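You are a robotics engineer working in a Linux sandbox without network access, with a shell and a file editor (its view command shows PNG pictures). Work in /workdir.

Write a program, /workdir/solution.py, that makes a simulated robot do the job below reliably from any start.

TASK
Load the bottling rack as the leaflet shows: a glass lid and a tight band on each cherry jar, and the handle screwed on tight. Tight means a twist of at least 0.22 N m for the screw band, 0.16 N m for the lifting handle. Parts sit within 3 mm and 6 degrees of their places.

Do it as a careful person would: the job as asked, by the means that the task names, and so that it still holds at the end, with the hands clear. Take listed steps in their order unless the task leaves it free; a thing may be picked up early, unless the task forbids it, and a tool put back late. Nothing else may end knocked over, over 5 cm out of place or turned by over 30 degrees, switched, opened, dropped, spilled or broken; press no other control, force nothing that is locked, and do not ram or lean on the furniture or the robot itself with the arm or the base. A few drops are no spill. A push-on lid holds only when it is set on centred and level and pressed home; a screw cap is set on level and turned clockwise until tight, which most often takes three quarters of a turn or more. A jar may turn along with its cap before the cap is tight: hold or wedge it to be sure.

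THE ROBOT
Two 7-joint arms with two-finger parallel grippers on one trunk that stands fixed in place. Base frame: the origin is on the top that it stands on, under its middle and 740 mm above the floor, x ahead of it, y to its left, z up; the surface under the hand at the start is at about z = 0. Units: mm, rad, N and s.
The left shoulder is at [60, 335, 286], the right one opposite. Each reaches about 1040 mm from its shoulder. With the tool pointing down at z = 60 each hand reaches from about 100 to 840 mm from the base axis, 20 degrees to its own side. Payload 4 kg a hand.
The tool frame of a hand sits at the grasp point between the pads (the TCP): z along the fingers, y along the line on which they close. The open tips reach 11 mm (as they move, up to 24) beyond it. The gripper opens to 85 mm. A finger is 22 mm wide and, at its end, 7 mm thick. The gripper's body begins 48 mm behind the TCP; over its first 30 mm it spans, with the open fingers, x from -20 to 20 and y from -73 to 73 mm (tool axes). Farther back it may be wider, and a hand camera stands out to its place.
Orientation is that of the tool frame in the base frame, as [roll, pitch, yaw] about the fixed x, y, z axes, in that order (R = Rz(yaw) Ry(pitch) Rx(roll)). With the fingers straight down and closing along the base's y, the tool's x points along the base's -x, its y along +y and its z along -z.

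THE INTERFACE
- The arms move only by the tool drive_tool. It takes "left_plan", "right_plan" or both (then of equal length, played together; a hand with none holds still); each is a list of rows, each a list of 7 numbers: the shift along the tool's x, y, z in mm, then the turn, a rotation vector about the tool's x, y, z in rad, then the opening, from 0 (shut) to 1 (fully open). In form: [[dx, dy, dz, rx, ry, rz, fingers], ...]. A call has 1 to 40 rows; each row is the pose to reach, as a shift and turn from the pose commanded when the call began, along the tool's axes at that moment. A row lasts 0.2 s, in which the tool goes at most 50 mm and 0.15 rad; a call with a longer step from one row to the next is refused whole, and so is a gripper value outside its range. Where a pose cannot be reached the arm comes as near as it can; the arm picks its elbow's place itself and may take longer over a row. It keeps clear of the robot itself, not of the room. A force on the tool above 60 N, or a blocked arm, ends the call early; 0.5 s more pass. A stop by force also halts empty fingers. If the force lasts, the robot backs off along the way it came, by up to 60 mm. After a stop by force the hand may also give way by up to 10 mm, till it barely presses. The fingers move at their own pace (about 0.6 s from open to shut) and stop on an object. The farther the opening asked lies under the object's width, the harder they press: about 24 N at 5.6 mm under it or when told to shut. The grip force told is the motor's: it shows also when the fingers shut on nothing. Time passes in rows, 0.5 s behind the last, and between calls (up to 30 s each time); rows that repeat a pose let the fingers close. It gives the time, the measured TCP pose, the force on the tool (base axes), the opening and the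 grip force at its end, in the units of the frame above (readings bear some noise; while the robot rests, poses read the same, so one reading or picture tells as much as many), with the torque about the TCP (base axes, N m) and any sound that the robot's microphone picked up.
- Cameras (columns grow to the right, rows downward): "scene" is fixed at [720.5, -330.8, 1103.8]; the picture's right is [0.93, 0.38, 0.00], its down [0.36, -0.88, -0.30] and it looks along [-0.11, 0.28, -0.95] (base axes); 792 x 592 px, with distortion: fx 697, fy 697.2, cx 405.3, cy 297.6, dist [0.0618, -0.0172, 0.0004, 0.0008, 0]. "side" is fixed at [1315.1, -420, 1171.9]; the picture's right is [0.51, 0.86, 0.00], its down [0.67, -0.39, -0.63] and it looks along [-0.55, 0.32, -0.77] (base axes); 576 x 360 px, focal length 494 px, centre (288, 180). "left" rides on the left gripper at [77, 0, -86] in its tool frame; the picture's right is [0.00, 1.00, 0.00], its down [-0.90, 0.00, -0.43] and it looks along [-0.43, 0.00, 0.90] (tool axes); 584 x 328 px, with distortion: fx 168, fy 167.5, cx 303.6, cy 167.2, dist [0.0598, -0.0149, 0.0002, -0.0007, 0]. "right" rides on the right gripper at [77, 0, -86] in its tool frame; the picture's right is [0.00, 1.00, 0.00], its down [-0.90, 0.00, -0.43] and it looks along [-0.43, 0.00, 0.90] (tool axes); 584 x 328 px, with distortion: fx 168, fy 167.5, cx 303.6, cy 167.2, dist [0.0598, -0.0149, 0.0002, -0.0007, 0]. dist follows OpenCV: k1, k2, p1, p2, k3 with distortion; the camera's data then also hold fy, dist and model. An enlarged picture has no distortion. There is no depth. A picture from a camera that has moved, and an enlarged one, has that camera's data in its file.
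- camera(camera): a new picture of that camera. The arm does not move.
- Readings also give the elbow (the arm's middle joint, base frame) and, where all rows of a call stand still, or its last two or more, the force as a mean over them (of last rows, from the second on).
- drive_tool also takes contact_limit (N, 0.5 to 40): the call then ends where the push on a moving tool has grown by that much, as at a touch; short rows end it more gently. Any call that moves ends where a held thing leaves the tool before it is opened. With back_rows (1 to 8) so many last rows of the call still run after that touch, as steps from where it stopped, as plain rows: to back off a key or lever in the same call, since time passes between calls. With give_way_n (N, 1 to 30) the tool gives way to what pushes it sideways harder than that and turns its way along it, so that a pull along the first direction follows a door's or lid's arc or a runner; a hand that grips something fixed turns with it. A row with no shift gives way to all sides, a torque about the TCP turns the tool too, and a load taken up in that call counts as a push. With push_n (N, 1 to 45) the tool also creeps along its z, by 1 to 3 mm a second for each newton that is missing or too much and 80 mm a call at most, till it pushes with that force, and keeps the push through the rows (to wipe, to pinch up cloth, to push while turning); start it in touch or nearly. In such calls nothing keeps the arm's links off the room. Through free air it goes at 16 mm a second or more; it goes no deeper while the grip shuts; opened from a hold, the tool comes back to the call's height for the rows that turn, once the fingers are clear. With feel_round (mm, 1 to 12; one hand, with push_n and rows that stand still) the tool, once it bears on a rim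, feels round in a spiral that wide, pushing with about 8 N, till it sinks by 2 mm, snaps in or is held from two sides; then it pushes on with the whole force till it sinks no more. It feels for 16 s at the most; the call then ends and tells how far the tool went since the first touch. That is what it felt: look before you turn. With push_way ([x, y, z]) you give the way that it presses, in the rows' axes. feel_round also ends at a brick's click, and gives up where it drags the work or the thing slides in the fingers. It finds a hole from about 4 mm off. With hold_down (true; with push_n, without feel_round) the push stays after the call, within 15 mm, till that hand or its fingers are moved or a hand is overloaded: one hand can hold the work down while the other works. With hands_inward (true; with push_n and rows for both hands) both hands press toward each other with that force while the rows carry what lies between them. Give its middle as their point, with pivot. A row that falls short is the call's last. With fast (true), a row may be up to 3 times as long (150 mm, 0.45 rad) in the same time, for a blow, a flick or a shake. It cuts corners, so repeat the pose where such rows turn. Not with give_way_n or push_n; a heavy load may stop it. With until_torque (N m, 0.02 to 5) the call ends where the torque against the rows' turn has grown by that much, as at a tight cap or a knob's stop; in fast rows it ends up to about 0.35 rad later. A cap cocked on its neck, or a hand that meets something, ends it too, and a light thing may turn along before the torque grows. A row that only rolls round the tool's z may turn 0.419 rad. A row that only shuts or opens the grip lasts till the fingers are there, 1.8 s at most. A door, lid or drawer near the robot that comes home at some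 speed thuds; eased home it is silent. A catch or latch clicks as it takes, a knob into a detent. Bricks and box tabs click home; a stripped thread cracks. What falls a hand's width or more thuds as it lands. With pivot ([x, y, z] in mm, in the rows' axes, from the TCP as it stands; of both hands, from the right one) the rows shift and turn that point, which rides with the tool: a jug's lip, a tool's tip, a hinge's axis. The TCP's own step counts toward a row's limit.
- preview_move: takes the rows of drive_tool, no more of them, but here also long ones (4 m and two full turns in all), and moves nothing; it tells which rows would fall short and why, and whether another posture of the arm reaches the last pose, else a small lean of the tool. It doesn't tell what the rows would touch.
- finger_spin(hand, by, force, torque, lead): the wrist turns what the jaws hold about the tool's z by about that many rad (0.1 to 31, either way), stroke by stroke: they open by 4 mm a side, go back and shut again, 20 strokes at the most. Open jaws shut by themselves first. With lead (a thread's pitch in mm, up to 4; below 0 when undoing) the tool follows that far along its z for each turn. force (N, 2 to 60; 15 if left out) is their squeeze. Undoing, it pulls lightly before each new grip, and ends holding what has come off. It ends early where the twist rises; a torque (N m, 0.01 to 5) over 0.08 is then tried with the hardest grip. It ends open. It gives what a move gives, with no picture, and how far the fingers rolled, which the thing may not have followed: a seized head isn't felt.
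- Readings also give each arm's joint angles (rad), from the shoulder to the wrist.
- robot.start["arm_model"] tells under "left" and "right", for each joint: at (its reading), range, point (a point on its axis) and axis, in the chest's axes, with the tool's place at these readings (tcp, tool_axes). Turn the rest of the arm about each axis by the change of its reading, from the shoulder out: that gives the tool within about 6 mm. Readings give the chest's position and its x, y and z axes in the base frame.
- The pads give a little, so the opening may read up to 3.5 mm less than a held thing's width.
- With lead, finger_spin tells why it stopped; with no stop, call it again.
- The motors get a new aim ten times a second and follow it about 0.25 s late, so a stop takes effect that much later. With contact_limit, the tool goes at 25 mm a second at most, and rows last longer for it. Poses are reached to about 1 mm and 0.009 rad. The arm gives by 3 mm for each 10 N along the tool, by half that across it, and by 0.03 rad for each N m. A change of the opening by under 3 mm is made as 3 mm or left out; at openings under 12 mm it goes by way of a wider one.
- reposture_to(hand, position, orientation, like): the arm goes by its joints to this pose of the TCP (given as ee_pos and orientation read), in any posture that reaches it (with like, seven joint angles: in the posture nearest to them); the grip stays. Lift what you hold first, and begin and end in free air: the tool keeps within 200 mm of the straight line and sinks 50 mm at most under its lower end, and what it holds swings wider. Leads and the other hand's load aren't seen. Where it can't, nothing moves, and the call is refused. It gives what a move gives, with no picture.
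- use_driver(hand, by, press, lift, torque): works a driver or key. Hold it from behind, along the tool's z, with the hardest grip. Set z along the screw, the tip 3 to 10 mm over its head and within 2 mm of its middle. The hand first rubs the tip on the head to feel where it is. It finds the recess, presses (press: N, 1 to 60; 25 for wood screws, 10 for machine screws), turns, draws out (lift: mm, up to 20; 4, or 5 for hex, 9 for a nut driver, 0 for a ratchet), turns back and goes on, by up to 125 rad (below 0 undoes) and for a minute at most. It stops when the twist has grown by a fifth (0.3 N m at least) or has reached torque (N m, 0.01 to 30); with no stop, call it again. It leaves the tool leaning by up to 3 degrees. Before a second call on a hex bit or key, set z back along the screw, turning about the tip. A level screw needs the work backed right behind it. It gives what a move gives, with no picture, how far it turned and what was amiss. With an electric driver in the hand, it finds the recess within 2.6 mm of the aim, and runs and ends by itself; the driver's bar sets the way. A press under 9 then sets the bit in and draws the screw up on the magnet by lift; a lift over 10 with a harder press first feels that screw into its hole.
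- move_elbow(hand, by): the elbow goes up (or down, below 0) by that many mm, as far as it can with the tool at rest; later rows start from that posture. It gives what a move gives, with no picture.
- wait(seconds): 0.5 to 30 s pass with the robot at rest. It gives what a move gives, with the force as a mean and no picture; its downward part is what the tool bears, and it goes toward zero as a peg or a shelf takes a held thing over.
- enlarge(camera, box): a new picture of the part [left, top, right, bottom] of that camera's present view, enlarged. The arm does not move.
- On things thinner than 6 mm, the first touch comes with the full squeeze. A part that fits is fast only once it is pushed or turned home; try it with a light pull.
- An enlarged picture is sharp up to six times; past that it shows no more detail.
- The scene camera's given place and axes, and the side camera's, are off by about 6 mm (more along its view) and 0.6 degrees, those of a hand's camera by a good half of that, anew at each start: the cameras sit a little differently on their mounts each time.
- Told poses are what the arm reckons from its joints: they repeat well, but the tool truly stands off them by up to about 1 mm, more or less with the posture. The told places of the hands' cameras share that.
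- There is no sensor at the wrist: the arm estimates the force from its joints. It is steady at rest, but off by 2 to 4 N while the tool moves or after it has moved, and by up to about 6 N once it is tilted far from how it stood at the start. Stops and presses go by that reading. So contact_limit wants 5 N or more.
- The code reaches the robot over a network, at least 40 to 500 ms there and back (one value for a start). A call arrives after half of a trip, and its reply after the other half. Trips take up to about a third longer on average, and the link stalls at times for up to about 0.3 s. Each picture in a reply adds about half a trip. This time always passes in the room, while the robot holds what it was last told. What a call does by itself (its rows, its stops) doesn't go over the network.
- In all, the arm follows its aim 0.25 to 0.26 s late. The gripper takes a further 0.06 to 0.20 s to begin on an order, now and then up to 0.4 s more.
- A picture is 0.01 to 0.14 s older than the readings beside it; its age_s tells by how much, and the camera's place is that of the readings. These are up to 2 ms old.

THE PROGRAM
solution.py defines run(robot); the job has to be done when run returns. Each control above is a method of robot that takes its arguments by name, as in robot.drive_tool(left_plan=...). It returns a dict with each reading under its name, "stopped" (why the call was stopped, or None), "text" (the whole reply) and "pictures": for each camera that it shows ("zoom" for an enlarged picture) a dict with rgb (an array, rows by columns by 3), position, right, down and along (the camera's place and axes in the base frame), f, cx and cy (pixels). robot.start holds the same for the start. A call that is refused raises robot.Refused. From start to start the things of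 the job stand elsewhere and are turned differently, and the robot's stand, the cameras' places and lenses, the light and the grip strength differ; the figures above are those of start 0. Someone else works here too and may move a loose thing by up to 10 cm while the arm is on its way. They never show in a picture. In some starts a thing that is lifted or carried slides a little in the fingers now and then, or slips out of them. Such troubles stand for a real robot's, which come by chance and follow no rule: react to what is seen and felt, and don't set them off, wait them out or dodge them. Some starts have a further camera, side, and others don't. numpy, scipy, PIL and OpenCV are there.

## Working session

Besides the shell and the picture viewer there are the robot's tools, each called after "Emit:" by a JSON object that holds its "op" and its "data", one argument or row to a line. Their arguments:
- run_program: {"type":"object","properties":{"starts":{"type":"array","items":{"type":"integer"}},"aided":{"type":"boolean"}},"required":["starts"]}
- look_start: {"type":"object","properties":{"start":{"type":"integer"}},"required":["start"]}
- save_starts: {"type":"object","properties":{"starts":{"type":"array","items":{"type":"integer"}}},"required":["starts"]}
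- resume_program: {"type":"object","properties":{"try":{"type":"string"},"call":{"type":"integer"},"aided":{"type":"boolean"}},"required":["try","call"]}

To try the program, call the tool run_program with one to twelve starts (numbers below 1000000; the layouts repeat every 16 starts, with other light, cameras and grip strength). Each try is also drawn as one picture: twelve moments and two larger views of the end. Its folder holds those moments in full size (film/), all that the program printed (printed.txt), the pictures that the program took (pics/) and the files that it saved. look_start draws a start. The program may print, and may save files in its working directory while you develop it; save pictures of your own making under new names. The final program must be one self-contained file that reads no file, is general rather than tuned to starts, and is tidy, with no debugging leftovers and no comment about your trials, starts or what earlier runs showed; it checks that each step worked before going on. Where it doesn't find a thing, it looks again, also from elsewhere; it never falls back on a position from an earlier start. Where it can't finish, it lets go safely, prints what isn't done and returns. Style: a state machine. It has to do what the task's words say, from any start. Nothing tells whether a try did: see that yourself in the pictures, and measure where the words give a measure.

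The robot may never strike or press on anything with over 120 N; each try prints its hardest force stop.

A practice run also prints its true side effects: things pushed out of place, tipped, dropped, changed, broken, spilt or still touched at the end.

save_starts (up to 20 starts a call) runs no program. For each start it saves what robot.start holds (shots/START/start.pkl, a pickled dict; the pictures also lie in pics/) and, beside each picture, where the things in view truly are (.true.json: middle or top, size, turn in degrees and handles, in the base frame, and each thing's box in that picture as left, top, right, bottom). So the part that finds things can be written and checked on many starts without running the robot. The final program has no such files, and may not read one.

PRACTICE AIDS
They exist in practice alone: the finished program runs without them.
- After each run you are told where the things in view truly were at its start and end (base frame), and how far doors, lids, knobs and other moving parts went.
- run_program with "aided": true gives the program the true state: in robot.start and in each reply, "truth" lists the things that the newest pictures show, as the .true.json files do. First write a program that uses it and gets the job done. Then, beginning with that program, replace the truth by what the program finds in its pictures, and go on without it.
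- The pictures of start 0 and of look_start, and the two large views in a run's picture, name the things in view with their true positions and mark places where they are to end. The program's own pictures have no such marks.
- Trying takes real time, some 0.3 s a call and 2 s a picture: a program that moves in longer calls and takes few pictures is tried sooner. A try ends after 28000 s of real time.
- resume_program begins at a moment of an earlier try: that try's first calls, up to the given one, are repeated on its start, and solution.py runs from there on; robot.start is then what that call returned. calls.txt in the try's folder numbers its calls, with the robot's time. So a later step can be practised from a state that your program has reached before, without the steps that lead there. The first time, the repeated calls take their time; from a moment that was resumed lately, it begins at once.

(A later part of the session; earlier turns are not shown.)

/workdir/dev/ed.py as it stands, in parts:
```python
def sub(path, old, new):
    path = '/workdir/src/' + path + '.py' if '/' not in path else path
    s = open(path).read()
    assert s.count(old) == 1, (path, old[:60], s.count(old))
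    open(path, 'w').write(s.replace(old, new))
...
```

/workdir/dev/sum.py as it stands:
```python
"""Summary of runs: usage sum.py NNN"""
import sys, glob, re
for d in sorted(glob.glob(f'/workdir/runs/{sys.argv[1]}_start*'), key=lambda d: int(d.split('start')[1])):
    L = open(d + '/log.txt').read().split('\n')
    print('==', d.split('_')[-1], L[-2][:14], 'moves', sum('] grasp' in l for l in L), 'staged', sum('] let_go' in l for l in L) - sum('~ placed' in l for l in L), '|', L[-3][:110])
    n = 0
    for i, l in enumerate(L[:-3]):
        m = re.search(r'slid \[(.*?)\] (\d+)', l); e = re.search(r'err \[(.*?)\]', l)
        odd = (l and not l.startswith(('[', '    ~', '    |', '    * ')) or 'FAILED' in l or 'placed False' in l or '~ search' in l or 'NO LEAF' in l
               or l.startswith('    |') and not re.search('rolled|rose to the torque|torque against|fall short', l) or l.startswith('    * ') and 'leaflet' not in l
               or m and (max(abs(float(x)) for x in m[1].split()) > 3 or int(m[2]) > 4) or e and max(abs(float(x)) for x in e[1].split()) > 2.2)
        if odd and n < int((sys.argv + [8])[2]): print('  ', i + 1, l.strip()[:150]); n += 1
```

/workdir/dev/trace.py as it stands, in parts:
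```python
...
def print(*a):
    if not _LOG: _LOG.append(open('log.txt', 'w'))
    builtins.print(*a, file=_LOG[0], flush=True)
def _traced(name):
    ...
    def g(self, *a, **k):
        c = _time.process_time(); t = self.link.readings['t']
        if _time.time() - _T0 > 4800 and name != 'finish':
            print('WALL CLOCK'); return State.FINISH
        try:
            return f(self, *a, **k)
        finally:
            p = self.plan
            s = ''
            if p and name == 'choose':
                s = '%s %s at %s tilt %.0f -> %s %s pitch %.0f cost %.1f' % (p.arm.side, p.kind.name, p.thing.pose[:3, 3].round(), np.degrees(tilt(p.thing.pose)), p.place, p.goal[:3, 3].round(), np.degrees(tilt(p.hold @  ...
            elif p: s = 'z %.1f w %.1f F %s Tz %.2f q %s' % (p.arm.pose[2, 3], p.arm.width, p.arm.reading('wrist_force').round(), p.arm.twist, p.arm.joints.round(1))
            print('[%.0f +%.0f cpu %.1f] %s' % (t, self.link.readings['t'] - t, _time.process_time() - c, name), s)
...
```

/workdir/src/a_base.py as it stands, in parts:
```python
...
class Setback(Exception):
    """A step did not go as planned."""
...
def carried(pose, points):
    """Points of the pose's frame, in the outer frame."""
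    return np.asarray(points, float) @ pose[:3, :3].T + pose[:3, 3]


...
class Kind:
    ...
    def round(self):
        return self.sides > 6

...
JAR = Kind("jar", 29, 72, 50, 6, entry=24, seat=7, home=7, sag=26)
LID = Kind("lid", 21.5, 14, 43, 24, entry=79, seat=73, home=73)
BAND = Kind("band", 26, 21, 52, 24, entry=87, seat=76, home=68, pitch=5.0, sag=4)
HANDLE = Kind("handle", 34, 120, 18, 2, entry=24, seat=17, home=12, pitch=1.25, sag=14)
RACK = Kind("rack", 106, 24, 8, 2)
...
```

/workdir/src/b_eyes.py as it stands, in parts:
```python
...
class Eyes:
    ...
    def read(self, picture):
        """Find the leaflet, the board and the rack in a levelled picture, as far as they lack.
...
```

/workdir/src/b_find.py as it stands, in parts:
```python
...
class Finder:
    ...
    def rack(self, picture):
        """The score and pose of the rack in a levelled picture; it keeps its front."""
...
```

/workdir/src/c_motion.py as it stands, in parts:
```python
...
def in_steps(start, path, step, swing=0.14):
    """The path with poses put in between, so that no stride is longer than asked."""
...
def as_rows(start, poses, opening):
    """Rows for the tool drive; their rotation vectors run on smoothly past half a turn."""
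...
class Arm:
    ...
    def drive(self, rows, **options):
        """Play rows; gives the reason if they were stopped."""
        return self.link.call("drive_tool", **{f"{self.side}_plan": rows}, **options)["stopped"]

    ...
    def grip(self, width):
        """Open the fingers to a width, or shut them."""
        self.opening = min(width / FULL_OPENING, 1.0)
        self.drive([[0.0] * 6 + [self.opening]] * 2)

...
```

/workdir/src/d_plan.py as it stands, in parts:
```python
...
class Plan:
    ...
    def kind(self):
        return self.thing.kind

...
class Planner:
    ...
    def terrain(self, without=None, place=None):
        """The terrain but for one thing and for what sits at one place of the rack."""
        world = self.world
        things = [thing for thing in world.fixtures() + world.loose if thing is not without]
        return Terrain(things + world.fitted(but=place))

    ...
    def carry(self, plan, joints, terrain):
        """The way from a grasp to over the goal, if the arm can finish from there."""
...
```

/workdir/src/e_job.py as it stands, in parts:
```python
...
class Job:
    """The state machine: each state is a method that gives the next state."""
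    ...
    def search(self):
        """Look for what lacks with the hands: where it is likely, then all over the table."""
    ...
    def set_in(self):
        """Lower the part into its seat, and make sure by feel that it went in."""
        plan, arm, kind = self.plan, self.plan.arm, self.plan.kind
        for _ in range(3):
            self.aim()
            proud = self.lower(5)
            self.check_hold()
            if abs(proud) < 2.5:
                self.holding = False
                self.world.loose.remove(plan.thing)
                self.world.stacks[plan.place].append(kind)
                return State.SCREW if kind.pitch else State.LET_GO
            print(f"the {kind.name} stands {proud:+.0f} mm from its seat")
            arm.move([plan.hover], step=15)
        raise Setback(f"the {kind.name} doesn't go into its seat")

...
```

```bash
cd /workdir; python3 dev/sum.py 019 14; for s in 33 44; do grep -h "~ held" runs/019_start$s/log.txt | awk '{printf "%s ", $4}'; echo; grep -h "~ seat" runs/019_start$s/log.txt | grep -o "\[.*'\]" | tr -d "'\n"; echo; grep -h "proud" runs/019_start$s/log.txt | awk '{printf "%s ", $3}'; echo; grep -h "~ placed" runs/019_start$s/log.txt | awk '{printf "%s ", $5}'; echo; done
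```

```text
== start33 [769 +6 cpu 0. moves 16 staged 3 | The rack is loaded.
   8 * t 68 cherry jar now at [204.0, -134.0, 46.0] tilt 0 tools [array([239., -83., 147.]), array([ 330., -513.,  359.])]
   9 ~ look #13 FAILED ['0.04', '0.13']
   11 approach: the jar is not where it was
   244 | drive_tool stopped: stopped in row 9 (right hand): the torque grew by the amount asked; the commanded pose is now the measured one
   245 | drive_tool stopped: stopped in row 3 (right hand): the torque grew by the amount asked; the commanded pose is now the measured one
== start44 [884 +5 cpu 0. moves 17 staged 3 | The rack is loaded.
   4 * t 54 cherry jar now at [462.0, 78.0, 46.0] tilt 0 tools [array([423.,  46., 130.]), array([ 330., -512.,  360.])]
   8 ~ look #13 FAILED ['0.12', '0.15']
   10 approach: the jar is not where it was
   186 | drive_tool stopped: stopped in row 7 (right hand): the held thing left the tool; the commanded pose is now the measured one
   187 * t 538 screw band now at [636.0, -94.0, 21.0] tilt 0 tools [array([328., 512., 359.]), array([588., -67.,  75.])]
   189 carry: the right arm was stopped: stopped in row 7 (right hand): the held thing left the tool; the commanded pose is now the measured one
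   222 ~ held #117 0.74 slid [ -0.4  -0.  -13.3] 0 err [-0.5  0.4 -1.3] tilt 0/0 yaw 0.0
   256 | drive_tool stopped: stopped in row 12 (right hand): the torque grew by the amount asked; the commanded pose is now the measured one
0.54 0.53 0.51 0.49 0.55 0.53 0.57 0.58 0.57 0.61 0.61 0.60 0.64 0.72 0.66 0.79 0.62 0.71 0.59 0.41 0.47 
[0.91][0.83][0.81][0.70][0.86][0.86][1.04][0.86][0.85, 0.45][1.04, 0.49][0.94, 0.52][0.87, 0.46][0.97, 0.45][1.06, 0.56][1.13, 0.49][1.01, 0.59][1.31][1.29]
-0.8 0.1 -0.3 0.2 -0.1 0.3 0.4 1.9 -0.7 -0.5 -1.4 0.0 -1.2 -0.4 -0.8 0.6 
1.22 1.19 1.16 1.17 0.62 0.79 0.82 0.95 1.48 1.42 1.54 1.36 1.27 
0.63 0.63 0.58 0.55 0.58 0.56 0.59 0.54 0.59 0.59 0.64 0.62 0.65 0.72 0.69 0.74 0.71 0.71 0.74 0.66 0.44 0.48 
[1.20][1.11][1.05][0.97][0.83][0.73][0.97][0.87][1.03, 0.59][1.01, 0.55][1.03, 0.57][0.98, 0.59][1.08, 0.61][1.04, 0.59][1.11, 0.59][1.04, 0.62][0.97, 0.59][1.20][1.23]
0.2 0.2 0.3 0.3 -0.3 -0.2 -0.4 0.4 -0.5 -0.7 -0.7 -0.4 -1.2 -1.4 -2.0 -0.2 
1.24 1.20 1.24 1.19 0.94 0.88 1.01 1.08 1.58 1.49 1.40 1.45 1.35 
```

```bash
cd /workdir; python3 - <<'EOF'
exec(open('/workdir/dev/ed.py').read())
sub('e_job', 'if abs(proud) < 2.5:', 'if -3.5 < proud < 2.5:')
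EOF
cat > dev/mess.py <<'EOF'

# ---- development only: lets go of things on the way and feigns faults, to practise the recovery
import random
_ODDS = {JAR: 0.25, LID: 0.25, BAND: 0.25, HANDLE: 0.6, RACK: 0}
def _rng(job):
    if not hasattr(job, 'rng'):
        job.rng = random.Random(int(job.link.robot.start['pictures']['scene']['rgb'][::7, ::7].sum())); job.drops = Counter()
    return job.rng
_carry = Job.carry
def _messy(self):
    plan, arm, w, rng = self.plan, self.plan.arm, self.world, _rng(self)
    if plan.place is None or self.drops[plan.kind] >= 1 or rng.random() > _ODDS[plan.kind]:
        return _carry(self)
    self.drops[plan.kind] += 1
    path = self.planner.carry(plan, arm.joints, self.planner.terrain(without=plan.thing))
    poses = in_steps(arm.pose, path, 30) + [path[-1]]
    k = rng.randrange(2, len(poses))
    rows = as_rows(arm.pose, (poses + [poses[-1]] * 3)[:k + 3], 0.0)[:40]
    for r in rows[max(k - 1, 0):]: r[6] = (plan.width + 5) / 85
    arm.drive(rows); arm.grip(0)
    raise Setback('DROP %s row %d/%d over %s' % (plan.kind.name, k, len(poses), carried(inv(w.rack.pose), (poses[k] @ inv(plan.hold))[:3, 3]).round()))
Job.carry = _messy
def _feigned(name, odds):
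    f = getattr(Job, name)
    def g(self, *a):
        rng = _rng(self)
        if not self.drops[name, self.plan.kind is HANDLE] and rng.random() < odds * (3 if self.plan.kind is HANDLE else 1):
            self.drops[name, self.plan.kind is HANDLE] += 1; raise Setback('FEIGNED in ' + name)
        return f(self, *a)
    setattr(Job, name, g)
_feigned('regrip', 0.03); _feigned('aim', 0.03)
EOF
cat > dev/build.sh <<'EOF'
#!/bin/bash
cd /workdir
P="src/a_base.py src/c_motion.py src/b_vision.py src/b_find.py src/b_eyes.py src/d_plan.py src/e_job.py"
case $1 in
 dev) cat $P dev/trace.py dev/truth_things.py dev/record.py > solution.py;;
 mess) cat $P dev/mess.py dev/trace.py dev/truth_things.py dev/record.py > solution.py;;
 final) cat $P > solution.py;;
esac
python3 -m py_compile solution.py && wc -l solution.py
EOF
sed -i 's/_T0 > 4800/_T0 > 9000/' dev/trace.py
cat > dev/sum.py <<'EOF'
"""Summary of runs: usage sum.py NNN [maxlines] [starts...]"""
import sys, glob, re
for d in sorted(glob.glob(f'/workdir/runs/{sys.argv[1]}_start*'), key=lambda d: int(d.split('start')[1])):
    if sys.argv[3:] and d.split('start')[1] not in sys.argv[3:]: continue
    L = open(d + '/log.txt').read().split('\n')
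    print('==', d.split('_')[-1], L[-2][:6], 'moves', sum('] grasp' in l for l in L), 'staged', sum('] set_aside' in l for l in L), 'examined', sum('~ examine' in l for l in L), '|', L[-3][:110])
    n = 0
    for i, l in enumerate(L[:-3]):
        m = re.search(r'slid \[(.*?)\] (\d+)', l); e = re.search(r'err \[(.*?)\]', l)
        odd = (l and not l.startswith(('[', '    ~', '    |', '    * ')) or '~ held' in l and 'FAILED' in l or re.search('placed #\d+ False', l) or '~ search' in l or 'NO LEAF' in l or '~ examine' in l
               or l.startswith('    |') and not re.search('rolled|rose to the torque|torque against|torque grew|fall short|left the tool', l)
               or m and (max(abs(float(x)) for x in m[1].split()) > 4 or int(m[2]) > 5) or e and max(abs(float(x)) for x in e[1].split()) > 2.5
               or '] choose' in l and 'None' in l and int(re.search(r'tilt (\d+)', l)[1]) > 35)
        l = re.sub(r' +', ' ', l.strip()).replace('; the commanded pose is now the measured one', '').replace('the right arm was stopped: stopped in', '').replace('the left arm was stopped: stopped in', '').replace('. ', ' ').replace('[ ', '[')
        if odd and n < int((sys.argv + [8])[2]): print(' ', i + 1, l[:130]); n += 1
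EOF
dev/build.sh mess
```

```text
2584 solution.py
```

Emit:
{"op": "run_program", "data": {
  "starts": [32,34,35,37,43,46,47,41],
  "aided": true
}}

```text
start 32: the program ran to its end; ended at 734 s after 471 calls; force stops 0; side effects: bt jar0 is still touched; picture: runs/020_start32/film.png
truly, at the start (base frame, mm): bottling rack middle [430.0, -44.0, 22.0], turned 0.0 degrees; cherry jar middle [107.0, 71.0, 46.0], turned 56.0 degrees; glass seal lid middle [509.0, 102.0, 17.0], turned 84.0 degrees; cherry jar middle [399.0, 88.0, 46.0], turned 8.0 degrees; glass seal lid middle [476.0, -176.0, 14.0], turned 173.0 degrees; cherry jar middle [130.0, -84.0, 46.0], turned 0.0 degrees; glass seal lid middle [691.0, 86.0, 17.0], turned 85.0 degrees; cherry jar middle [240.0, -84.0, 46.0], turned 0.0 degrees; glass seal lid middle [670.0, 10.0, 17.0], turned 4.0 degrees; screw band middle [668.0, -119.0, 21.0], turned 0.0 degrees; screw band middle [799.0, 99.0, 20.0], turned 155.0 degrees; screw band middle [806.0, -9.0, 19.0], turned 99.0 degrees; screw band middle [756.0, -119.0, 21.0], turned 0.0 degrees; lifting handle middle [580.0, 71.0, 70.0], turned 0.0 degrees; bottling board middle [430.0, -24.0, 11.0], turned 0.0 degrees; bottling rack leaflet middle [773.0, 260.0, 133.0], turned 0.0 degrees
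truly, at the end (base frame, mm): bottling rack middle [430.0, -44.0, 22.0], turned 0.0 degrees; cherry jar middle [80.0, 8.0, 52.0], turned 58.0 degrees; glass seal lid middle [509.0, 102.0, 17.0], turned 84.0 degrees; cherry jar middle [387.0, -87.0, 53.0], turned 0.0 degrees; glass seal lid middle [476.0, -179.0, 13.0], turned 170.0 degrees; cherry jar middle [474.0, -86.0, 53.0], turned 0.0 degrees; glass seal lid middle [691.0, 86.0, 17.0], turned 85.0 degrees; cherry jar middle [474.0, -1.0, 53.0], turned 0.0 degrees; glass seal lid middle [670.0, 10.0, 17.0], turned 4.0 degrees; screw band middle [668.0, -119.0, 21.0], turned 0.0 degrees; screw band middle [801.0, 103.0, 18.0], turned 153.0 degrees; screw band middle [807.0, -9.0, 19.0], turned 99.0 degrees; screw band middle [756.0, -119.0, 21.0], turned 0.0 degrees; lifting handle middle [580.0, 71.0, 70.0], turned 0.0 degrees
Not done: 1 x jar not fitted; 4 x lid not fitted; 4 x band not fitted; 1 x handle not fitted

start 34: the program ran to its end; ended at 4447 s after 1815 calls; force stops 0; side effects: none; picture: runs/020_start34/film.png
truly, at the start (base frame, mm): bottling rack middle [430.0, -44.0, 22.0], turned 0.0 degrees; cherry jar middle [143.0, 140.0, 42.0], turned 129.0 degrees; glass seal lid middle [465.0, 87.0, 17.0], turned -68.0 degrees; cherry jar middle [283.0, 36.0, 46.0], turned -120.0 degrees; glass seal lid middle [587.0, -58.0, 17.0], turned 20.0 degrees; cherry jar middle [130.0, -84.0, 46.0], turned 0.0 degrees; glass seal lid middle [678.0, 104.0, 17.0], turned -44.0 degrees; cherry jar middle [240.0, -84.0, 46.0], turned 0.0 degrees; glass seal lid middle [673.0, 8.0, 17.0], turned 173.0 degrees; screw band middle [668.0, -119.0, 21.0], turned 0.0 degrees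; screw band middle [756.0, 71.0, 21.0], turned 0.0 degrees; screw band middle [786.0, -39.0, 21.0], turned 60.0 degrees; screw band middle [819.0, -164.0, 16.0], turned 173.0 degrees; lifting handle middle [580.0, 71.0, 70.0], turned 0.0 degrees; bottling board middle [430.0, -24.0, 11.0], turned 0.0 degrees
truly, at the end (base frame, mm): bottling rack middle [430.0, -44.0, 22.0], turned 0.0 degrees; cherry jar middle [473.0, -87.0, 53.0], turned 120.0 degrees; glass seal lid middle [387.0, -87.0, 90.0], turned -61.0 degrees; cherry jar middle [473.0, -1.0, 53.0], turned -118.0 degrees; glass seal lid middle [387.0, -1.0, 90.0], turned 28.0 degrees; cherry jar middle [387.0, -87.0, 53.0], turned 0.0 degrees; glass seal lid middle [473.0, -1.0, 90.0], turned -65.0 degrees; cherry jar middle [387.0, -1.0, 53.0], turned 1.0 degrees; glass seal lid middle [473.0, -87.0, 90.0], turned 170.0 degrees; screw band middle [387.0, -1.0, 88.0], turned -170.0 degrees; screw band middle [387.0, -87.0, 88.0], turned 166.0 degrees; screw band middle [473.0, -1.0, 88.0], turned -139.0 degrees; screw band middle [473.0, -87.0, 88.0], turned -4.0 degrees; lifting handle middle [366.0, -42.0, 38.0], turned -12.0 degrees
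Not done: 1 x handle not fitted

start 35: the program ran to its end; ended at 1300 s after 674 calls; force stops 0; side effects: none; picture: runs/020_start35/film.png
truly, at the start (base frame, mm): bottling rack middle [401.0, -10.0, 22.0], turned -123.0 degrees; cherry jar middle [189.0, 118.0, 46.0], turned 70.0 degrees; glass seal lid middle [563.0, 127.0, 15.0], turned -173.0 degrees; cherry jar middle [240.0, 36.0, 46.0], turned 0.0 degrees; glass seal lid middle [571.0, -68.0, 17.0], turned 171.0 degrees; cherry jar middle [130.0, -84.0, 46.0], turned 0.0 degrees; glass seal lid middle [668.0, 71.0, 17.0], turned 0.0 degrees; cherry jar middle [240.0, -84.0, 46.0], turned 0.0 degrees; glass seal lid middle [668.0, -24.0, 17.0], turned 0.0 degrees; screw band middle [668.0, -119.0, 21.0], turned 0.0 degrees; screw band middle [737.0, 94.0, 21.0], turned 155.0 degrees; screw band middle [777.0, -1.0, 21.0], turned 71.0 degrees; screw band middle [826.0, -148.0, 15.0], turned 119.0 degrees; lifting handle middle [580.0, 71.0, 70.0], turned 0.0 degrees; bottling board middle [430.0, -24.0, 11.0], turned 0.0 degrees; bottling rack leaflet middle [829.0, 258.0, 133.0], turned 1.0 degrees
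truly, at the end (base frame, mm): bottling rack middle [401.0, -10.0, 22.0], turned -123.0 degrees; cherry jar middle [413.0, -69.0, 53.0], turned 118.0 degrees; glass seal lid middle [413.0, -70.0, 90.0], turned -146.0 degrees; cherry jar middle [460.0, 3.0, 53.0], turned -2.0 degrees; glass seal lid middle [341.0, -23.0, 90.0], turned 173.0 degrees; cherry jar middle [341.0, -23.0, 53.0], turned -1.0 degrees; glass seal lid middle [460.0, 3.0, 90.0], turned 21.0 degrees; cherry jar middle [388.0, 50.0, 53.0], turned -2.0 degrees; glass seal lid middle [388.0, 49.0, 90.0], turned -14.0 degrees; screw band middle [341.0, -23.0, 88.0], turned -170.0 degrees; screw band middle [388.0, 50.0, 88.0], turned -33.0 degrees; screw band middle [413.0, -69.0, 88.0], turned -118.0 degrees; screw band middle [460.0, 3.0, 88.0], turned -55.0 degrees; lifting handle middle [401.0, -10.0, 82.0], turned 57.0 degrees
The rack is loaded.

start 37: the program ran to its end; ended at 1442 s after 902 calls; force stops 0; side effects: none; picture: runs/020_start37/film.png
truly, at the start (base frame, mm): bottling rack middle [394.0, -42.0, 22.0], turned -78.0 degrees; cherry jar middle [137.0, 104.0, 46.0], turned 117.0 degrees; glass seal lid middle [325.0, 117.0, 17.0], turned -32.0 degrees; cherry jar middle [243.0, 70.0, 46.0], turned -103.0 degrees; glass seal lid middle [492.0, -211.0, 7.0], turned 93.0 degrees; cherry jar middle [130.0, -84.0, 46.0], turned 0.0 degrees; glass seal lid middle [663.0, 94.0, 17.0], turned -136.0 degrees; cherry jar middle [240.0, -84.0, 46.0], turned 0.0 degrees; glass seal lid middle [665.0, -5.0, 17.0], turned -51.0 degrees; screw band middle [668.0, -119.0, 21.0], turned 0.0 degrees; screw band middle [789.0, 50.0, 21.0], turned -11.0 degrees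; screw band middle [756.0, -24.0, 21.0], turned 0.0 degrees; screw band middle [831.0, -117.0, 11.0], turned 85.0 degrees; lifting handle middle [580.0, 71.0, 70.0], turned 0.0 degrees; bottling board middle [430.0, -24.0, 11.0], turned 0.0 degrees
truly, at the end (base frame, mm): bottling rack middle [394.0, -42.0, 22.0], turned -78.0 degrees; cherry jar middle [342.0, -9.0, 53.0], turned 102.0 degrees; glass seal lid middle [445.0, -74.0, 90.0], turned -52.0 degrees; cherry jar middle [361.0, -93.0, 53.0], turned -77.0 degrees; glass seal lid middle [342.0, -9.0, 90.0], turned 99.0 degrees; cherry jar middle [445.0, -74.0, 53.0], turned -18.0 degrees; glass seal lid middle [426.0, 9.0, 90.0], turned -78.0 degrees; cherry jar middle [426.0, 9.0, 53.0], turned -18.0 degrees; glass seal lid middle [360.0, -93.0, 90.0], turned -38.0 degrees; screw band middle [342.0, -9.0, 88.0], turned -168.0 degrees; screw band middle [426.0, 9.0, 88.0], turned 159.0 degrees; screw band middle [361.0, -93.0, 88.0], turned -174.0 degrees; screw band middle [551.0, -26.0, 36.0], turned 11.0 degrees; lifting handle middle [580.0, 71.0, 70.0], turned 0.0 degrees
Not done: 1 x band not fitted; 1 x handle not fitted

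start 43: the program ran to its end; ended at 907 s after 539 calls; force stops 0; side effects: none; picture: runs/020_start43/film.png
truly, at the start (base frame, mm): bottling rack middle [421.0, -29.0, 22.0], turned -110.0 degrees; cherry jar middle [183.0, 68.0, 46.0], turned -5.0 degrees; glass seal lid middle [604.0, -26.0, 17.0], turned -104.0 degrees; cherry jar middle [499.0, 140.0, 42.0], turned -94.0 degrees; glass seal lid middle [480.0, -196.0, 7.0], turned -154.0 degrees; cherry jar middle [130.0, -84.0, 46.0], turned 0.0 degrees; glass seal lid middle [668.0, 71.0, 17.0], turned 0.0 degrees; cherry jar middle [240.0, -84.0, 46.0], turned 0.0 degrees; glass seal lid middle [701.0, -33.0, 17.0], turned -1.0 degrees; screw band middle [668.0, -119.0, 21.0], turned 0.0 degrees; screw band middle [743.0, 92.0, 21.0], turned -53.0 degrees; screw band middle [810.0, -17.0, 18.0], turned -26.0 degrees; screw band middle [815.0, -141.0, 17.0], turned 172.0 degrees; lifting handle middle [580.0, 71.0, 70.0], turned 0.0 degrees; bottling board middle [430.0, -24.0, 11.0], turned 0.0 degrees
truly, at the end (base frame, mm): bottling rack middle [421.0, -29.0, 22.0], turned -110.0 degrees; cherry jar middle [365.0, -54.0, 53.0], turned 11.0 degrees; glass seal lid middle [366.0, -54.0, 90.0], turned -117.0 degrees; cherry jar middle [395.0, 27.0, 53.0], turned -110.0 degrees; glass seal lid middle [446.0, -84.0, 90.0], turned -170.0 degrees; cherry jar middle [446.0, -84.0, 53.0], turned 10.0 degrees; glass seal lid middle [396.0, 27.0, 90.0], turned -9.0 degrees; cherry jar middle [476.0, -3.0, 53.0], turned 11.0 degrees; glass seal lid middle [477.0, -4.0, 90.0], turned -4.0 degrees; screw band middle [365.0, -54.0, 88.0], turned -172.0 degrees; screw band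 middle [395.0, 27.0, 88.0], turned 132.0 degrees; screw band middle [446.0, -84.0, 88.0], turned 134.0 degrees; screw band middle [476.0, -3.0, 88.0], turned 7.0 degrees; lifting handle middle [421.0, -29.0, 82.0], turned 70.0 degrees
The rack is loaded.

start 46: the program ran to its end; ended at 1039 s after 565 calls; force stops 0; side effects: none; picture: runs/020_start46/film.png
truly, at the start (base frame, mm): bottling rack middle [385.0, 13.0, 22.0], turned 86.0 degrees; cherry jar middle [111.0, 107.0, 46.0], turned 120.0 degrees; glass seal lid middle [470.0, 149.0, 7.0], turned 143.0 degrees; cherry jar middle [216.0, 62.0, 46.0], turned 23.0 degrees; glass seal lid middle [580.0, -119.0, 17.0], turned 0.0 degrees; cherry jar middle [130.0, -84.0, 46.0], turned 0.0 degrees; glass seal lid middle [672.0, 61.0, 17.0], turned 84.0 degrees; cherry jar middle [240.0, -84.0, 46.0], turned 0.0 degrees; glass seal lid middle [668.0, -24.0, 17.0], turned 0.0 degrees; screw band middle [668.0, -119.0, 21.0], turned 0.0 degrees; screw band middle [767.0, 105.0, 21.0], turned -49.0 degrees; screw band middle [766.0, -18.0, 21.0], turned 57.0 degrees; screw band middle [853.0, -141.0, 11.0], turned 162.0 degrees; lifting handle middle [580.0, 71.0, 70.0], turned 0.0 degrees; bottling board middle [430.0, -24.0, 11.0], turned 0.0 degrees
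truly, at the end (base frame, mm): bottling rack middle [385.0, 13.0, 22.0], turned 86.0 degrees; cherry jar middle [431.0, 53.0, 53.0], turned 147.0 degrees; glass seal lid middle [346.0, 58.0, 90.0], turned -159.0 degrees; cherry jar middle [424.0, -33.0, 53.0], turned 26.0 degrees; glass seal lid middle [339.0, -26.0, 90.0], turned 6.0 degrees; cherry jar middle [345.0, 59.0, 53.0], turned 27.0 degrees; glass seal lid middle [424.0, -33.0, 90.0], turned 69.0 degrees; cherry jar middle [339.0, -27.0, 53.0], turned 27.0 degrees; glass seal lid middle [431.0, 54.0, 90.0], turned -8.0 degrees; screw band middle [345.0, 59.0, 88.0], turned 174.0 degrees; screw band middle [431.0, 53.0, 88.0], turned 102.0 degrees; screw band middle [339.0, -27.0, 88.0], turned -138.0 degrees; screw band middle [424.0, -33.0, 88.0], turned -47.0 degrees; lifting handle middle [385.0, 13.0, 82.0], turned 86.0 degrees
The rack is loaded.

start 47: the program ran to its end; ended at 1324 s after 708 calls; force stops 0; side effects: none; picture: runs/020_start47/film.png
truly, at the start (base frame, mm): bottling rack middle [419.0, 138.0, 18.0], turned 10.0 degrees; cherry jar middle [111.0, 119.0, 46.0], turned 127.0 degrees; glass seal lid middle [562.0, -6.0, 17.0], turned -133.0 degrees; cherry jar middle [455.0, -33.0, 46.0], turned 108.0 degrees; glass seal lid middle [471.0, -148.0, 17.0], turned 138.0 degrees; cherry jar middle [130.0, -84.0, 46.0], turned 0.0 degrees; glass seal lid middle [668.0, 71.0, 17.0], turned 0.0 degrees; cherry jar middle [240.0, -84.0, 46.0], turned 0.0 degrees; glass seal lid middle [668.0, -24.0, 17.0], turned 0.0 degrees; screw band middle [668.0, -119.0, 21.0], turned 0.0 degrees; screw band middle [788.0, 111.0, 18.0], turned 79.0 degrees;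 screw band middle [810.0, 1.0, 18.0], turned -61.0 degrees; screw band middle [824.0, -114.0, 16.0], turned -146.0 degrees; lifting handle middle [580.0, 71.0, 70.0], turned 0.0 degrees; bottling board middle [430.0, -24.0, 11.0], turned 0.0 degrees
truly, at the end (base frame, mm): bottling rack middle [229.0, 26.0, 22.0], turned 10.0 degrees; cherry jar middle [179.0, 61.0, 53.0], turned 128.0 degrees; glass seal lid middle [263.0, 77.0, 90.0], turned -155.0 degrees; cherry jar middle [194.0, -24.0, 53.0], turned 132.0 degrees; glass seal lid middle [178.0, 61.0, 90.0], turned 141.0 degrees; cherry jar middle [279.0, -8.0, 53.0], turned 10.0 degrees; glass seal lid middle [194.0, -23.0, 90.0], turned 11.0 degrees; cherry jar middle [263.0, 76.0, 53.0], turned 11.0 degrees; glass seal lid middle [279.0, -8.0, 90.0], turned -10.0 degrees; screw band middle [179.0, 61.0, 88.0], turned 159.0 degrees; screw band middle [194.0, -24.0, 88.0], turned -106.0 degrees; screw band middle [263.0, 76.0, 88.0], turned 105.0 degrees; screw band middle [279.0, -8.0, 88.0], turned 9.0 degrees; lifting handle middle [229.0, 26.0, 82.0], turned 10.0 degrees
The rack is loaded.

start 41: the program ran to its end; ended at 929 s after 518 calls; force stops 0; side effects: none; picture: runs/020_start41/film.png
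truly, at the start (base frame, mm): bottling rack middle [430.0, -44.0, 22.0], turned 0.0 degrees; cherry jar middle [130.0, 36.0, 46.0], turned 0.0 degrees; glass seal lid middle [458.0, 89.0, 17.0], turned -154.0 degrees; cherry jar middle [209.0, 135.0, 43.0], turned -148.0 degrees; glass seal lid middle [580.0, -119.0, 17.0], turned 0.0 degrees; cherry jar middle [130.0, -84.0, 46.0], turned 0.0 degrees; glass seal lid middle [684.0, 113.0, 17.0], turned -20.0 degrees; cherry jar middle [240.0, -84.0, 46.0], turned 0.0 degrees; glass seal lid middle [677.0, -35.0, 17.0], turned 160.0 degrees; screw band middle [668.0, -119.0, 21.0], turned 0.0 degrees; screw band middle [756.0, 71.0, 21.0], turned 0.0 degrees; screw band middle [772.0, -25.0, 21.0], turned -103.0 degrees; screw band middle [829.0, -117.0, 11.0], turned 0.0 degrees; lifting handle middle [580.0, 71.0, 70.0], turned 0.0 degrees; bottling board middle [430.0, -24.0, 11.0], turned 0.0 degrees; bottling rack leaflet middle [834.0, 256.0, 133.0], turned -1.0 degrees
truly, at the end (base frame, mm): bottling rack middle [430.0, -44.0, 22.0], turned 0.0 degrees; cherry jar middle [387.0, -1.0, 53.0], turned -2.0 degrees; glass seal lid middle [387.0, -86.0, 90.0], turned -160.0 degrees; cherry jar middle [473.0, -87.0, 53.0], turned -120.0 degrees; glass seal lid middle [387.0, -1.0, 90.0], turned 9.0 degrees; cherry jar middle [387.0, -86.0, 53.0], turned -62.0 degrees; glass seal lid middle [473.0, -1.0, 90.0], turned 4.0 degrees; cherry jar middle [473.0, -1.0, 53.0], turned 0.0 degrees; glass seal lid middle [472.0, -87.0, 90.0], turned 147.0 degrees; screw band middle [387.0, -1.0, 88.0], turned 165.0 degrees; screw band middle [473.0, -87.0, 88.0], turned -176.0 degrees; screw band middle [387.0,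 -86.0, 88.0], turned 88.0 degrees; screw band middle [473.0, -1.0, 88.0], turned 177.0 degrees; lifting handle middle [430.0, -44.0, 82.0], turned 0.0 degrees
The rack is loaded.
```

```bash
cd /workdir; python3 dev/sum.py 020 26 32 37; python3 dev/sum.py 020 12 34
```

```text
== start32 [721 + moves 6 staged 0 examined 16 | Not done: 1 x jar not fitted; 4 x lid not fitted; 4 x band not fitted; 1 x handle not fitted
  13 carry: DROP jar row 8/14 over [15 22 61.]
  17 ~ examine #24 jar at [426 23 46.]: ['0.98'] err [1.3 -0.6 0.7] tilt 0/0 yaw 0.2 missing 0
  40 grasp: the jar is not where it was
  44 ~ examine #44 jar at [110 19 46.]: [] missing 1
  45 ~ examine #44 jar at [107 72 46.]: [] missing 1
  46 ~ examine #45 jar at [431 -45 56.]: [] missing 1
  47 ~ search #45 stacks [0, 0, 1, 0, 0] loose j j b b12 b b21 l33 l l l h rack [431.7 -44.8 11.7] -0 board [431.7 -24.4]
  48 ~ search #54 stacks [0, 0, 1, 0, 0] loose j j b b12 b b21 l33 l l l h j rack [431.7 -44.8 11.7] -0 board [431.7 -24.4]
  89 carry:  row 3 (left hand): the held thing left the tool
  92 carry: the jar is not in the fingers as it was taken
  96 ~ examine #92 jar at [84 11 46.]: [] missing 1
  97 ~ examine #92 jar at [109 20 46.]: [] missing 1
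  98 ~ examine #92 jar at [431 -44 55.]: ['0.39'] err [-83.4 0.9 -27 ] tilt 29/0 yaw -3.4 missing 1
  99 ~ search #94 stacks [1, 0, 1, 1, 0] loose b b12 b b21 l33 l l l h rack [431.5 -44.7 11.3] -0 board [431.7 -24.4]
  100 ~ search #103 stacks [1, 0, 1, 1, 0] loose b b12 b b21 l33 l l l h rack [431.5 -44.7 11.3] -0 board [431.7 -24.4]
  101 ~ search #112 stacks [1, 0, 1, 1, 0] loose b b12 b b21 l33 l l l h rack [431.5 -44.7 11.3] -0 board [431.7 -24.4]
  102 ~ search #121 stacks [1, 0, 1, 1, 0] loose b b12 b b21 l33 l l l h rack [431.5 -44.7 11.3] -0 board [431.7 -24.4]
  103 ~ search #130 stacks [1, 0, 1, 1, 0] loose b b12 b b21 l33 l l l h rack [431.5 -44.7 11.3] -0 board [431.7 -24.4]
  107 choose: no jar is in sight and in reach
  111 ~ examine #148 jar at [84 4 46.]: [] missing 1
  112 ~ examine #148 jar at [109 20 46.]: [] missing 1
  113 ~ examine #148 jar at [432 -45 56.]: ['0.39'] err [-79.9 4.2 -7.2] tilt 4/0 yaw 0.2 missing 1
  114 ~ search #150 stacks [1, 0, 1, 1, 0] loose b b12 b b21 l33 l l l h rack [431.8 -44.9 12.1] -0 board [431.7 -24.4]
  115 ~ search #159 stacks [1, 0, 1, 1, 0] loose b b12 b b21 l33 l l l h rack [431.8 -44.9 12.1] -0 board [431.7 -24.4]
  116 ~ search #168 stacks [1, 0, 1, 1, 0] loose b b12 b b21 l33 l l l h rack [431.8 -44.9 12.1] -0 board [431.7 -24.4]
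  117 ~ search #177 stacks [1, 0, 1, 1, 0] loose b b12 b b21 l33 l l l h rack [431.8 -44.9 12.1] -0 board [431.7 -24.4]
== start37 [1431  moves 19 staged 4 examined 32 | Not done: 1 x band not fitted; 1 x handle not fitted
  24 approach: the jar is not where it was
  28 ~ examine #30 jar at [213 -80 46.]: ['1.10'] err [0.2 0.2 0.6] tilt 0/0 yaw 0.5 missing 0
  51 carry: DROP jar row 4/14 over [119 113 57.]
  56 ~ examine #54 jar at [244 68 46.]: ['1.13'] err [-0.1 0.1 0.3] tilt 0/0 yaw 0.2 missing 0
  131 | drive_tool heard: thud
  134 carry: DROP lid row 12/24 over [198 -149 90.]
  138 ~ examine #96 lid at [532 249 7.]: ['0.87'] err [0.8 1 -0 ] tilt 0/0 yaw 0.0 missing 0
  248 carry: DROP band row 12/17 over [-62 -90 102.]
  252 ~ examine #144 band at [571 -47 21.]: ['1.24'] err [-0.3 0.5 0.9] tilt 179/180 yaw 0.0 missing 0
  255 [724 +0 cpu 1.1] choose right band at [571 -47 32.] tilt 179 -> None [553 -34 36.] pitch 120 cost 18.2
  266 [750 +0 cpu 1.3] choose right band at [554 -36 35.] tilt 87 -> None [552 -75 26.] pitch 80 cost 9.0
  271 grasp: the band is not where it was
  275 ~ examine #161 band at [551 -24 36.]: ['0.37'] err [-1.1 9.1 -18.9] tilt 139/90 yaw 0.0 missing 1
  276 ~ examine #163 band at [395 -42 38.]: ['0.54'] err [69.2 23.3 -61.4] tilt 155/0 yaw 0.0 missing 1
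  277 ~ examine #165 band at [359 105 36.]: ['0.28'] err [-17.5 138.6 -64.1] tilt 106/0 yaw 0.0 missing 1
  278 ~ examine #167 band at [327 105 36.]: ['0.27'] err [-6.2 131.5 -16.8] tilt 97/0 yaw 0.0 missing 1
  279 ~ examine #169 band at [218 105 36.]: ['0.20'] err [-126.7 119.2 -54 ] tilt 82/0 yaw 0.0 missing 1
  280 ~ examine #171 band at [342 128 36.]: ['0.31'] err [-46.7 151.3 -62.4] tilt 104/0 yaw 0.0 missing 1
  281 ~ examine #173 band at [647 107 36.]: [] missing 1
  282 ~ search #173 stacks [3, 3, 2, 3, 0] loose h rack [394.7 -42 11.4] 103 board [430.8 -23.8]
  283 ~ search #182 stacks [3, 3, 2, 3, 0] loose h rack [394.7 -42 11.4] 103 board [430.8 -23.8]
  284 ~ search #191 stacks [3, 3, 2, 3, 0] loose h rack [394.7 -42 11.4] 103 board [430.8 -23.8]
  285 ~ search #200 stacks [3, 3, 2, 3, 0] loose h rack [394.7 -42 11.4] 103 board [430.8 -23.8]
  286 ~ search #209 stacks [3, 3, 2, 3, 0] loose h rack [394.7 -42 11.4] 103 board [430.8 -23.8]
  287 ~ search #218 stacks [3, 3, 2, 3, 0] loose h rack [394.7 -42 11.4] 103 board [430.8 -23.8]
  291 choose: no band is in sight and in reach
== start34 [4443  moves 21 staged 5 examined 105 | Not done: 1 x handle not fitted
  13 carry: DROP jar row 10/15 over [1 -16 61.]
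  17 ~ examine #24 jar at [407 -40 46.]: ['1.20'] err [-0.6 -0.3 0.4] tilt 2/2 yaw 0.2 missing 0
  100 carry: DROP lid row 6/15 over [15 87 90.]
  104 ~ examine #73 lid at [458 69 17.]: ['1.12'] err [-0.3 -0.4 -1.6] tilt 0/0 yaw 0.0 missing 0
  166 carry: DROP band row 9/20 over [132 -30 79.]
  170 ~ examine #106 band at [571 -79 20.]: ['1.45'] err [0.2 -0.6 -0 ] tilt 0/0 yaw 0.0 missing 0
  207 set_in: FEIGNED in aim
  298 carry: DROP handle row 18/19 over [0 0 47.]
  302 ~ examine #165 handle at [429 -45 95.]: ['0.41'] err [25 1.2 42.3] tilt 87/83 yaw 0.0 missing 1
  303 ~ examine #167 handle at [430 -44 71.]: ['0.42'] err [11.8 -3.6 6.4] tilt 89/83 yaw 0.0 missing 1
  304 ~ examine #169 handle at [674 -300 60.]: ['0.41'] err [280.7 -283.5 12.2] tilt 87/83 yaw 0.0 missing 1
  305 ~ examine #171 handle at [224 -224 60.]: ['0.42'] err [-163.4 -129.9 -31.3] tilt 93/83 yaw 0.0 missing 1/workdir/dev/sum.py:10: SyntaxWarning: invalid escape sequence '\d'
  odd = (l and not l.startswith(('[', '    ~', '    |', '    * ')) or '~ held' in l and 'FAILED' in l or re.search('placed #\d+ False', l) or '~ search' in l or 'NO LEAF' in l or '~ examine' in l
/workdir/dev/sum.py:10: SyntaxWarning: invalid escape sequence '\d'
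  odd = (l and not l.startswith(('[', '    ~', '    |', '    * ')) or '~ held' in l and 'FAILED' in l or re.search('placed #\d+ False', l) or '~ search' in l or 'NO LEAF' in l or '~ examine' in l
```

```bash
cd /workdir; python3 dev/sum.py 020 18 35 41 43 46 47
```

```text
== start35 [1288  moves 21 staged 5 examined 11 | The rack is loaded.
  3 ~ search #9 stacks [0, 0, 0, 0, 0] loose j j j j b b b15 b l l l h rack [394.2 0.3 8.7] 57 board [423.6 -13.6]
  4 ~ search #18 stacks [0, 0, 0, 0, 0] loose j j j j b b b15 b l l l h l34 rack [394.2 0.3 8.7] 57 board [423.6 -13.6]
  63 carry: DROP jar row 14/15 over [-43 43 59.]
  67 ~ examine #67 jar at [317 -18 46.]: ['0.46'] err [-0.7 -1.7 -4.5] tilt 75/63 yaw 0.0 missing 1
  68 ~ examine #69 jar at [342 -23 53.]: ['0.73'] err [-0 0.1 -0.2] tilt 64/63 yaw 0.0 missing 0
  69 ~ examine #71 lid at [573 116 15.]: ['1.26'] err [-0.4 -1.3 -0.8] tilt 37/37 yaw 0.0 missing 0
  72 [257 +0 cpu 0.8] choose right jar at [361 -23 40.] tilt 64 -> None [281 -114 10.] pitch 50 cost 8.6
  122 [347 +0 cpu 1.3] choose right lid at [563 121 9.] tilt 37 -> None [565 7 10.] pitch 30 cost 7.6
  152 | drive_tool heard: thud
  154 carry: DROP lid row 5/19 over [213 -181 117.]
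  158 ~ examine #114 lid at [669 66 17.]: ['0.72'] err [-0.1 0.1 -0 ] tilt 0/0 yaw 0.0 missing 0
  218 screw: FEIGNED in regrip
  296 carry: DROP handle row 6/19 over [136 -52 51.]
  300 ~ examine #177 handle at [544 80 70.]: ['0.40'] err [19.4 45.9 -26.5] tilt 84/0 yaw -39.1 missing 1
  301 ~ examine #179 handle at [496 74 70.]: ['0.26'] err [-21.8 39.2 -22 ] tilt 98/0 yaw -0.0 missing 1
  302 ~ examine #181 handle at [401 -10 71.]: ['0.26'] err [-162.5 -105.2 20.4] tilt 113/0 yaw -30.2 missing 1
  303 ~ examine #183 handle at [691 -298 60.]: [] missing 1
  304 ~ examine #183 handle at [171 -176 70.]: ['0.37'] err [-401.7 -253.1 -41 ] tilt 114/0 yaw -19.1 missing 1
== start41 [924 + moves 20 staged 5 examined 2 | The rack is loaded.
  27 carry: DROP jar row 17/19 over [43 -43 59.]
  32 ~ examine #35 jar at [487 -93 46.]: ['0.91'] err [0.4 -0.4 -0.9] tilt 29/30 yaw 4.9 missing 0
  158 carry: DROP band row 10/20 over [121 -26 92.]
  162 ~ examine #97 band at [562 -76 20.]: ['1.54'] err [-0.7 0.4 -0.5] tilt 0/0 yaw 0.0 missing 0
== start43 [902 + moves 21 staged 6 examined 2 | The rack is loaded.
  52 carry: DROP jar row 2/18 over [-152 256 58.]
  56 ~ examine #42 jar at [128 -85 46.]: ['1.23'] err [-0.7 0.8 -0.4] tilt 0/0 yaw 0.1 missing 0
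  98 carry: DROP lid row 19/21 over [43 43 88.]
  102 ~ placed #75 False 0.64 err [0.3 0.4 -2 ] tilt 1/19 yaw 0.0
  103 ~ examine #73 lid at [397 27 96.]: ['0.64'] err [0.3 0.4 -2 ] tilt 1/19 yaw 0.0 missing 0
  272 ~ held #134 0.42 slid [-1.7 0.5 3.8] 2 err [-0.9 -0.2 -2.7] tilt 2/0 yaw 0.0
== start46 [1028  moves 20 staged 5 examined 3 | The rack is loaded.
  3 ~ search #9 stacks [0, 0, 0, 0, 0] loose j j j j b b b b l l28 l h l rack [373.6 25.4 9.5] 86 board [417.8 -11 ]
  16 carry: DROP jar row 12/15 over [43 -43 60.]
  22 ~ examine #37 jar at [447 57 46.]: ['0.94'] err [0.1 0.3 -0.5] tilt 34/34 yaw -1.7 missing 0
  24 ~ examine #39 lid at [594 -129 17.]: ['1.31'] err [0.2 0.3 -1 ] tilt 0/0 yaw 0.0 missing 0
  106 carry: DROP lid row 10/17 over [60 23 90.]
  110 ~ examine #85 lid at [387 99 13.]: ['1.20'] err [-0.1 0 -0.8] tilt 22/23 yaw 0.0 missing 0
  299 screw: FEIGNED in regrip
== start47 [1318  moves 24 staged 7 examined 12 | The rack is loaded.
  24 carry: DROP jar row 12/15 over [43 -43 60.]
  27 carry: the jar is not in the fingers as it was taken
  31 ~ examine #31 jar at [274 -23 46.]: [] missing 1
  32 ~ examine #31 jar at [230 25 54.]: [] missing 1
  33 ~ search #31 stacks [0, 0, 0, 0, 0] loose j j j b b12 b17 b19 l l l l h rack [229.6 24.5 10 ] 11 board [432.1 -23.6]
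  34 ~ search #40 stacks [0, 0, 0, 0, 0] loose j j j b b12 b17 b19 l l l l h rack [229.6 24.5 10 ] 11 board [432.1 -23.6]
  35 ~ search #49 stacks [0, 0, 0, 0, 0] loose j j j b b12 b17 b19 l l l l h rack [229.6 24.5 10 ] 11 board [432.1 -23.6]
  36 ~ search #58 stacks [0, 0, 0, 0, 0] loose j j j b b12 b17 b19 l l l l h rack [229.6 24.5 10 ] 11 board [432.1 -23.6]
  47 grasp: the fingers met something 25 mm before the grasp
  51 ~ examine #82 jar at [240 -86 46.]: ['1.24'] err [0.1 -0.7 0.3] tilt 0/0 yaw -0.4 missing 1
  52 ~ examine #84 jar at [275 -23 46.]: ['1.14'] err [0.8 -1.4 0.7] tilt 0/0 yaw -0.2 missing 0
  130 carry: DROP lid row 22/27 over [-19 -64 90.]
  134 ~ examine #130 lid at [235 -59 17.]: ['1.17'] err [-0.3 -0.2 -1 ] tilt 22/23 yaw 0.0 missing 0
  273 carry: DROP band row 8/22 over [216 -78 23.]
  277 ~ examine #190 band at [489 -27 20.]: [] missing 1
  278 ~ examine #190 band at [407 7 21.]: ['0.07'] err [-134.2 19.2 -28.9] tilt 99/0 yaw 0.0 missing 1
  279 ~ examine #192 band at [230 24 38.]: ['0.36'] err [81.5 16.8 -15.7] tilt 158/0 yaw 0.0 missing 1
  280 ~ examine #194 band at [419 -163 36.]: ['0.13'] err [-42.8 -121.2 -5.2] tilt 107/0 yaw 0.0 missing 1/workdir/dev/sum.py:10: SyntaxWarning: invalid escape sequence '\d'
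  odd = (l and not l.startswith(('[', '    ~', '    |', '    * ')) or '~ held' in l and 'FAILED' in l or re.search('placed #\d+ False', l) or '~ search' in l or 'NO LEAF' in l or '~ examine' in l
```

```bash
cd /workdir; sed -i "s/re.search('placed #/re.search(r'placed #/" dev/sum.py; cut -c1-190 runs/020_start32/log.txt | sed -n '33,46p;76,95p'
```

```text
[158 +3 cpu 0.1] let_go z 155.8 w 62.4 F [-0.  1. -0.] Tz -0.18 q [-0.2  0.9 -1.4  1.8  0.9  1.3  0.6]
[162 +0 cpu 0.1] choose right jar at [108.  71.  10.] tilt 0 -> 3 [473. -87.  18.] pitch 0 cost 0.9
    ~ look #33 jar 1.27 moved 0.3 tilt 0 err [ 0.4  0.6 -0.3] tilt 0/0 yaw 0.3
[162 +6 cpu 1.0] approach z 148.2 w 62.4 F [ 1. -0. -0.] Tz -0.16 q [ 0.9  0.5 -0.8  1.9  0.5  0.9 -2. ]
    * t 171 cherry jar now at [110.0, 19.0, 46.0] tilt 0 tools [array([328., 512., 359.]), array([106.,  72., 111.])]
    ~ look #34 FAILED ['0.06', '0.10']
[168 +3 cpu 0.2] grasp z 110.9 w 62.4 F [1. 0. 1.] Tz -0.01 q [ 1.   0.6 -0.7  1.9  0.5  0.8 -2. ]
grasp: the jar is not where it was
[171 +3 cpu 0.0] recover 
    ~ survey #35 stacks [0, 0, 1, 0, 0] loose j j b b12 b b21 l33 l l l h rack [431.7 -44.8  11.7] -0 board [431.7 -24.4]
[174 +6 cpu 10.1] survey 
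    ~ examine #44 jar at [110.  19.  46.]: []  missing 1
    ~ examine #44 jar at [107.  72.  46.]: []  missing 1
    ~ examine #45 jar at [431. -45.  56.]: []  missing 1
    ~ held #78 0.60 slid [ 0.1 -0.1 -0. ] 0 err [-0.3 -0.7  0.4] tilt 0/0 yaw -0.4
    ~ seat #79 ['0.92'] jar [-0.  0.] err [0.  0.5 0. ] tilt 0/0 yaw -0.1
    ~ proud 0.4
[304 +9 cpu 1.5] set_in z 61.0 w 50.2 F [-2. -0. -1.] Tz -0.11 q [ 0.8  0.9 -0.   1.3  0.   1.  -1.8]
    ~ placed #80 True 1.10 err [ 0.4 -0.4  1. ] tilt 0/0 yaw 0.0
[313 +3 cpu 0.1] let_go z 155.8 w 62.4 F [-2.  1. -1.] Tz -0.09 q [ 0.8  0.8 -0.   1.2  0.   1.2 -1.8]
[316 +0 cpu 0.1] choose left jar at [108.  19.  10.] tilt 0 -> 1 [387.  -0.  17.] pitch 0 cost 4.1
    ~ look #81 jar 1.14 moved 1.2 tilt 0 err [-1.  -0.4 -0.3] tilt 0/0 yaw -0.3
[316 +6 cpu 0.9] approach z 147.4 w 62.4 F [ 0. -2. -0.] Tz -0.05 q [ 1.2  0.3 -0.2  2.2  0.1  0.7 -2.3]
    ~ look #82 jar 1.11 moved 0.0 tilt 0 err [-1.  -0.4 -0.3] tilt 0/0 yaw -0.4
[322 +10 cpu 0.2] grasp z 53.6 w 50.2 F [ 1. -0.  2.] Tz 0.06 q [ 1.3  0.5 -0.1  2.3  0.2  0.4 -2.4]
    | drive_tool stopped: stopped in row 3 (left hand): the held thing left the tool; the commanded pose is now the measured one
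[332 +2 cpu 0.0] carry z 110.9 w 18.2 F [ 0. -1. -1.] Tz -0.09 q [ 1.3  0.4 -0.2  2.2  0.1  0.6 -2.4]
carry: the left arm was stopped: stopped in row 3 (left hand): the held thing left the tool; the commanded pose is now the measured one
[334 +0 cpu 0.0] recover z 110.9 w 18.2 F [ 0. -1. -1.] Tz -0.09 q [ 1.3  0.4 -0.2  2.2  0.1  0.6 -2.4]
[334 +2 cpu 0.0] carry z 167.9 w 0.0 F [-1. -1.  1.] Tz -0.17 q [ 1.2  0.2 -0.2  2.1  0.1  0.8 -2.3]
carry: the jar is not in the fingers as it was taken
[335 +4 cpu 0.0] recover 
    ~ survey #83 stacks [1, 0, 1, 1, 0] loose b b12 b b21 l33 l l l h rack [431.5 -44.7  11.3] -0 board [431.7 -24.4]
[339 +11 cpu 12.0] survey 
```

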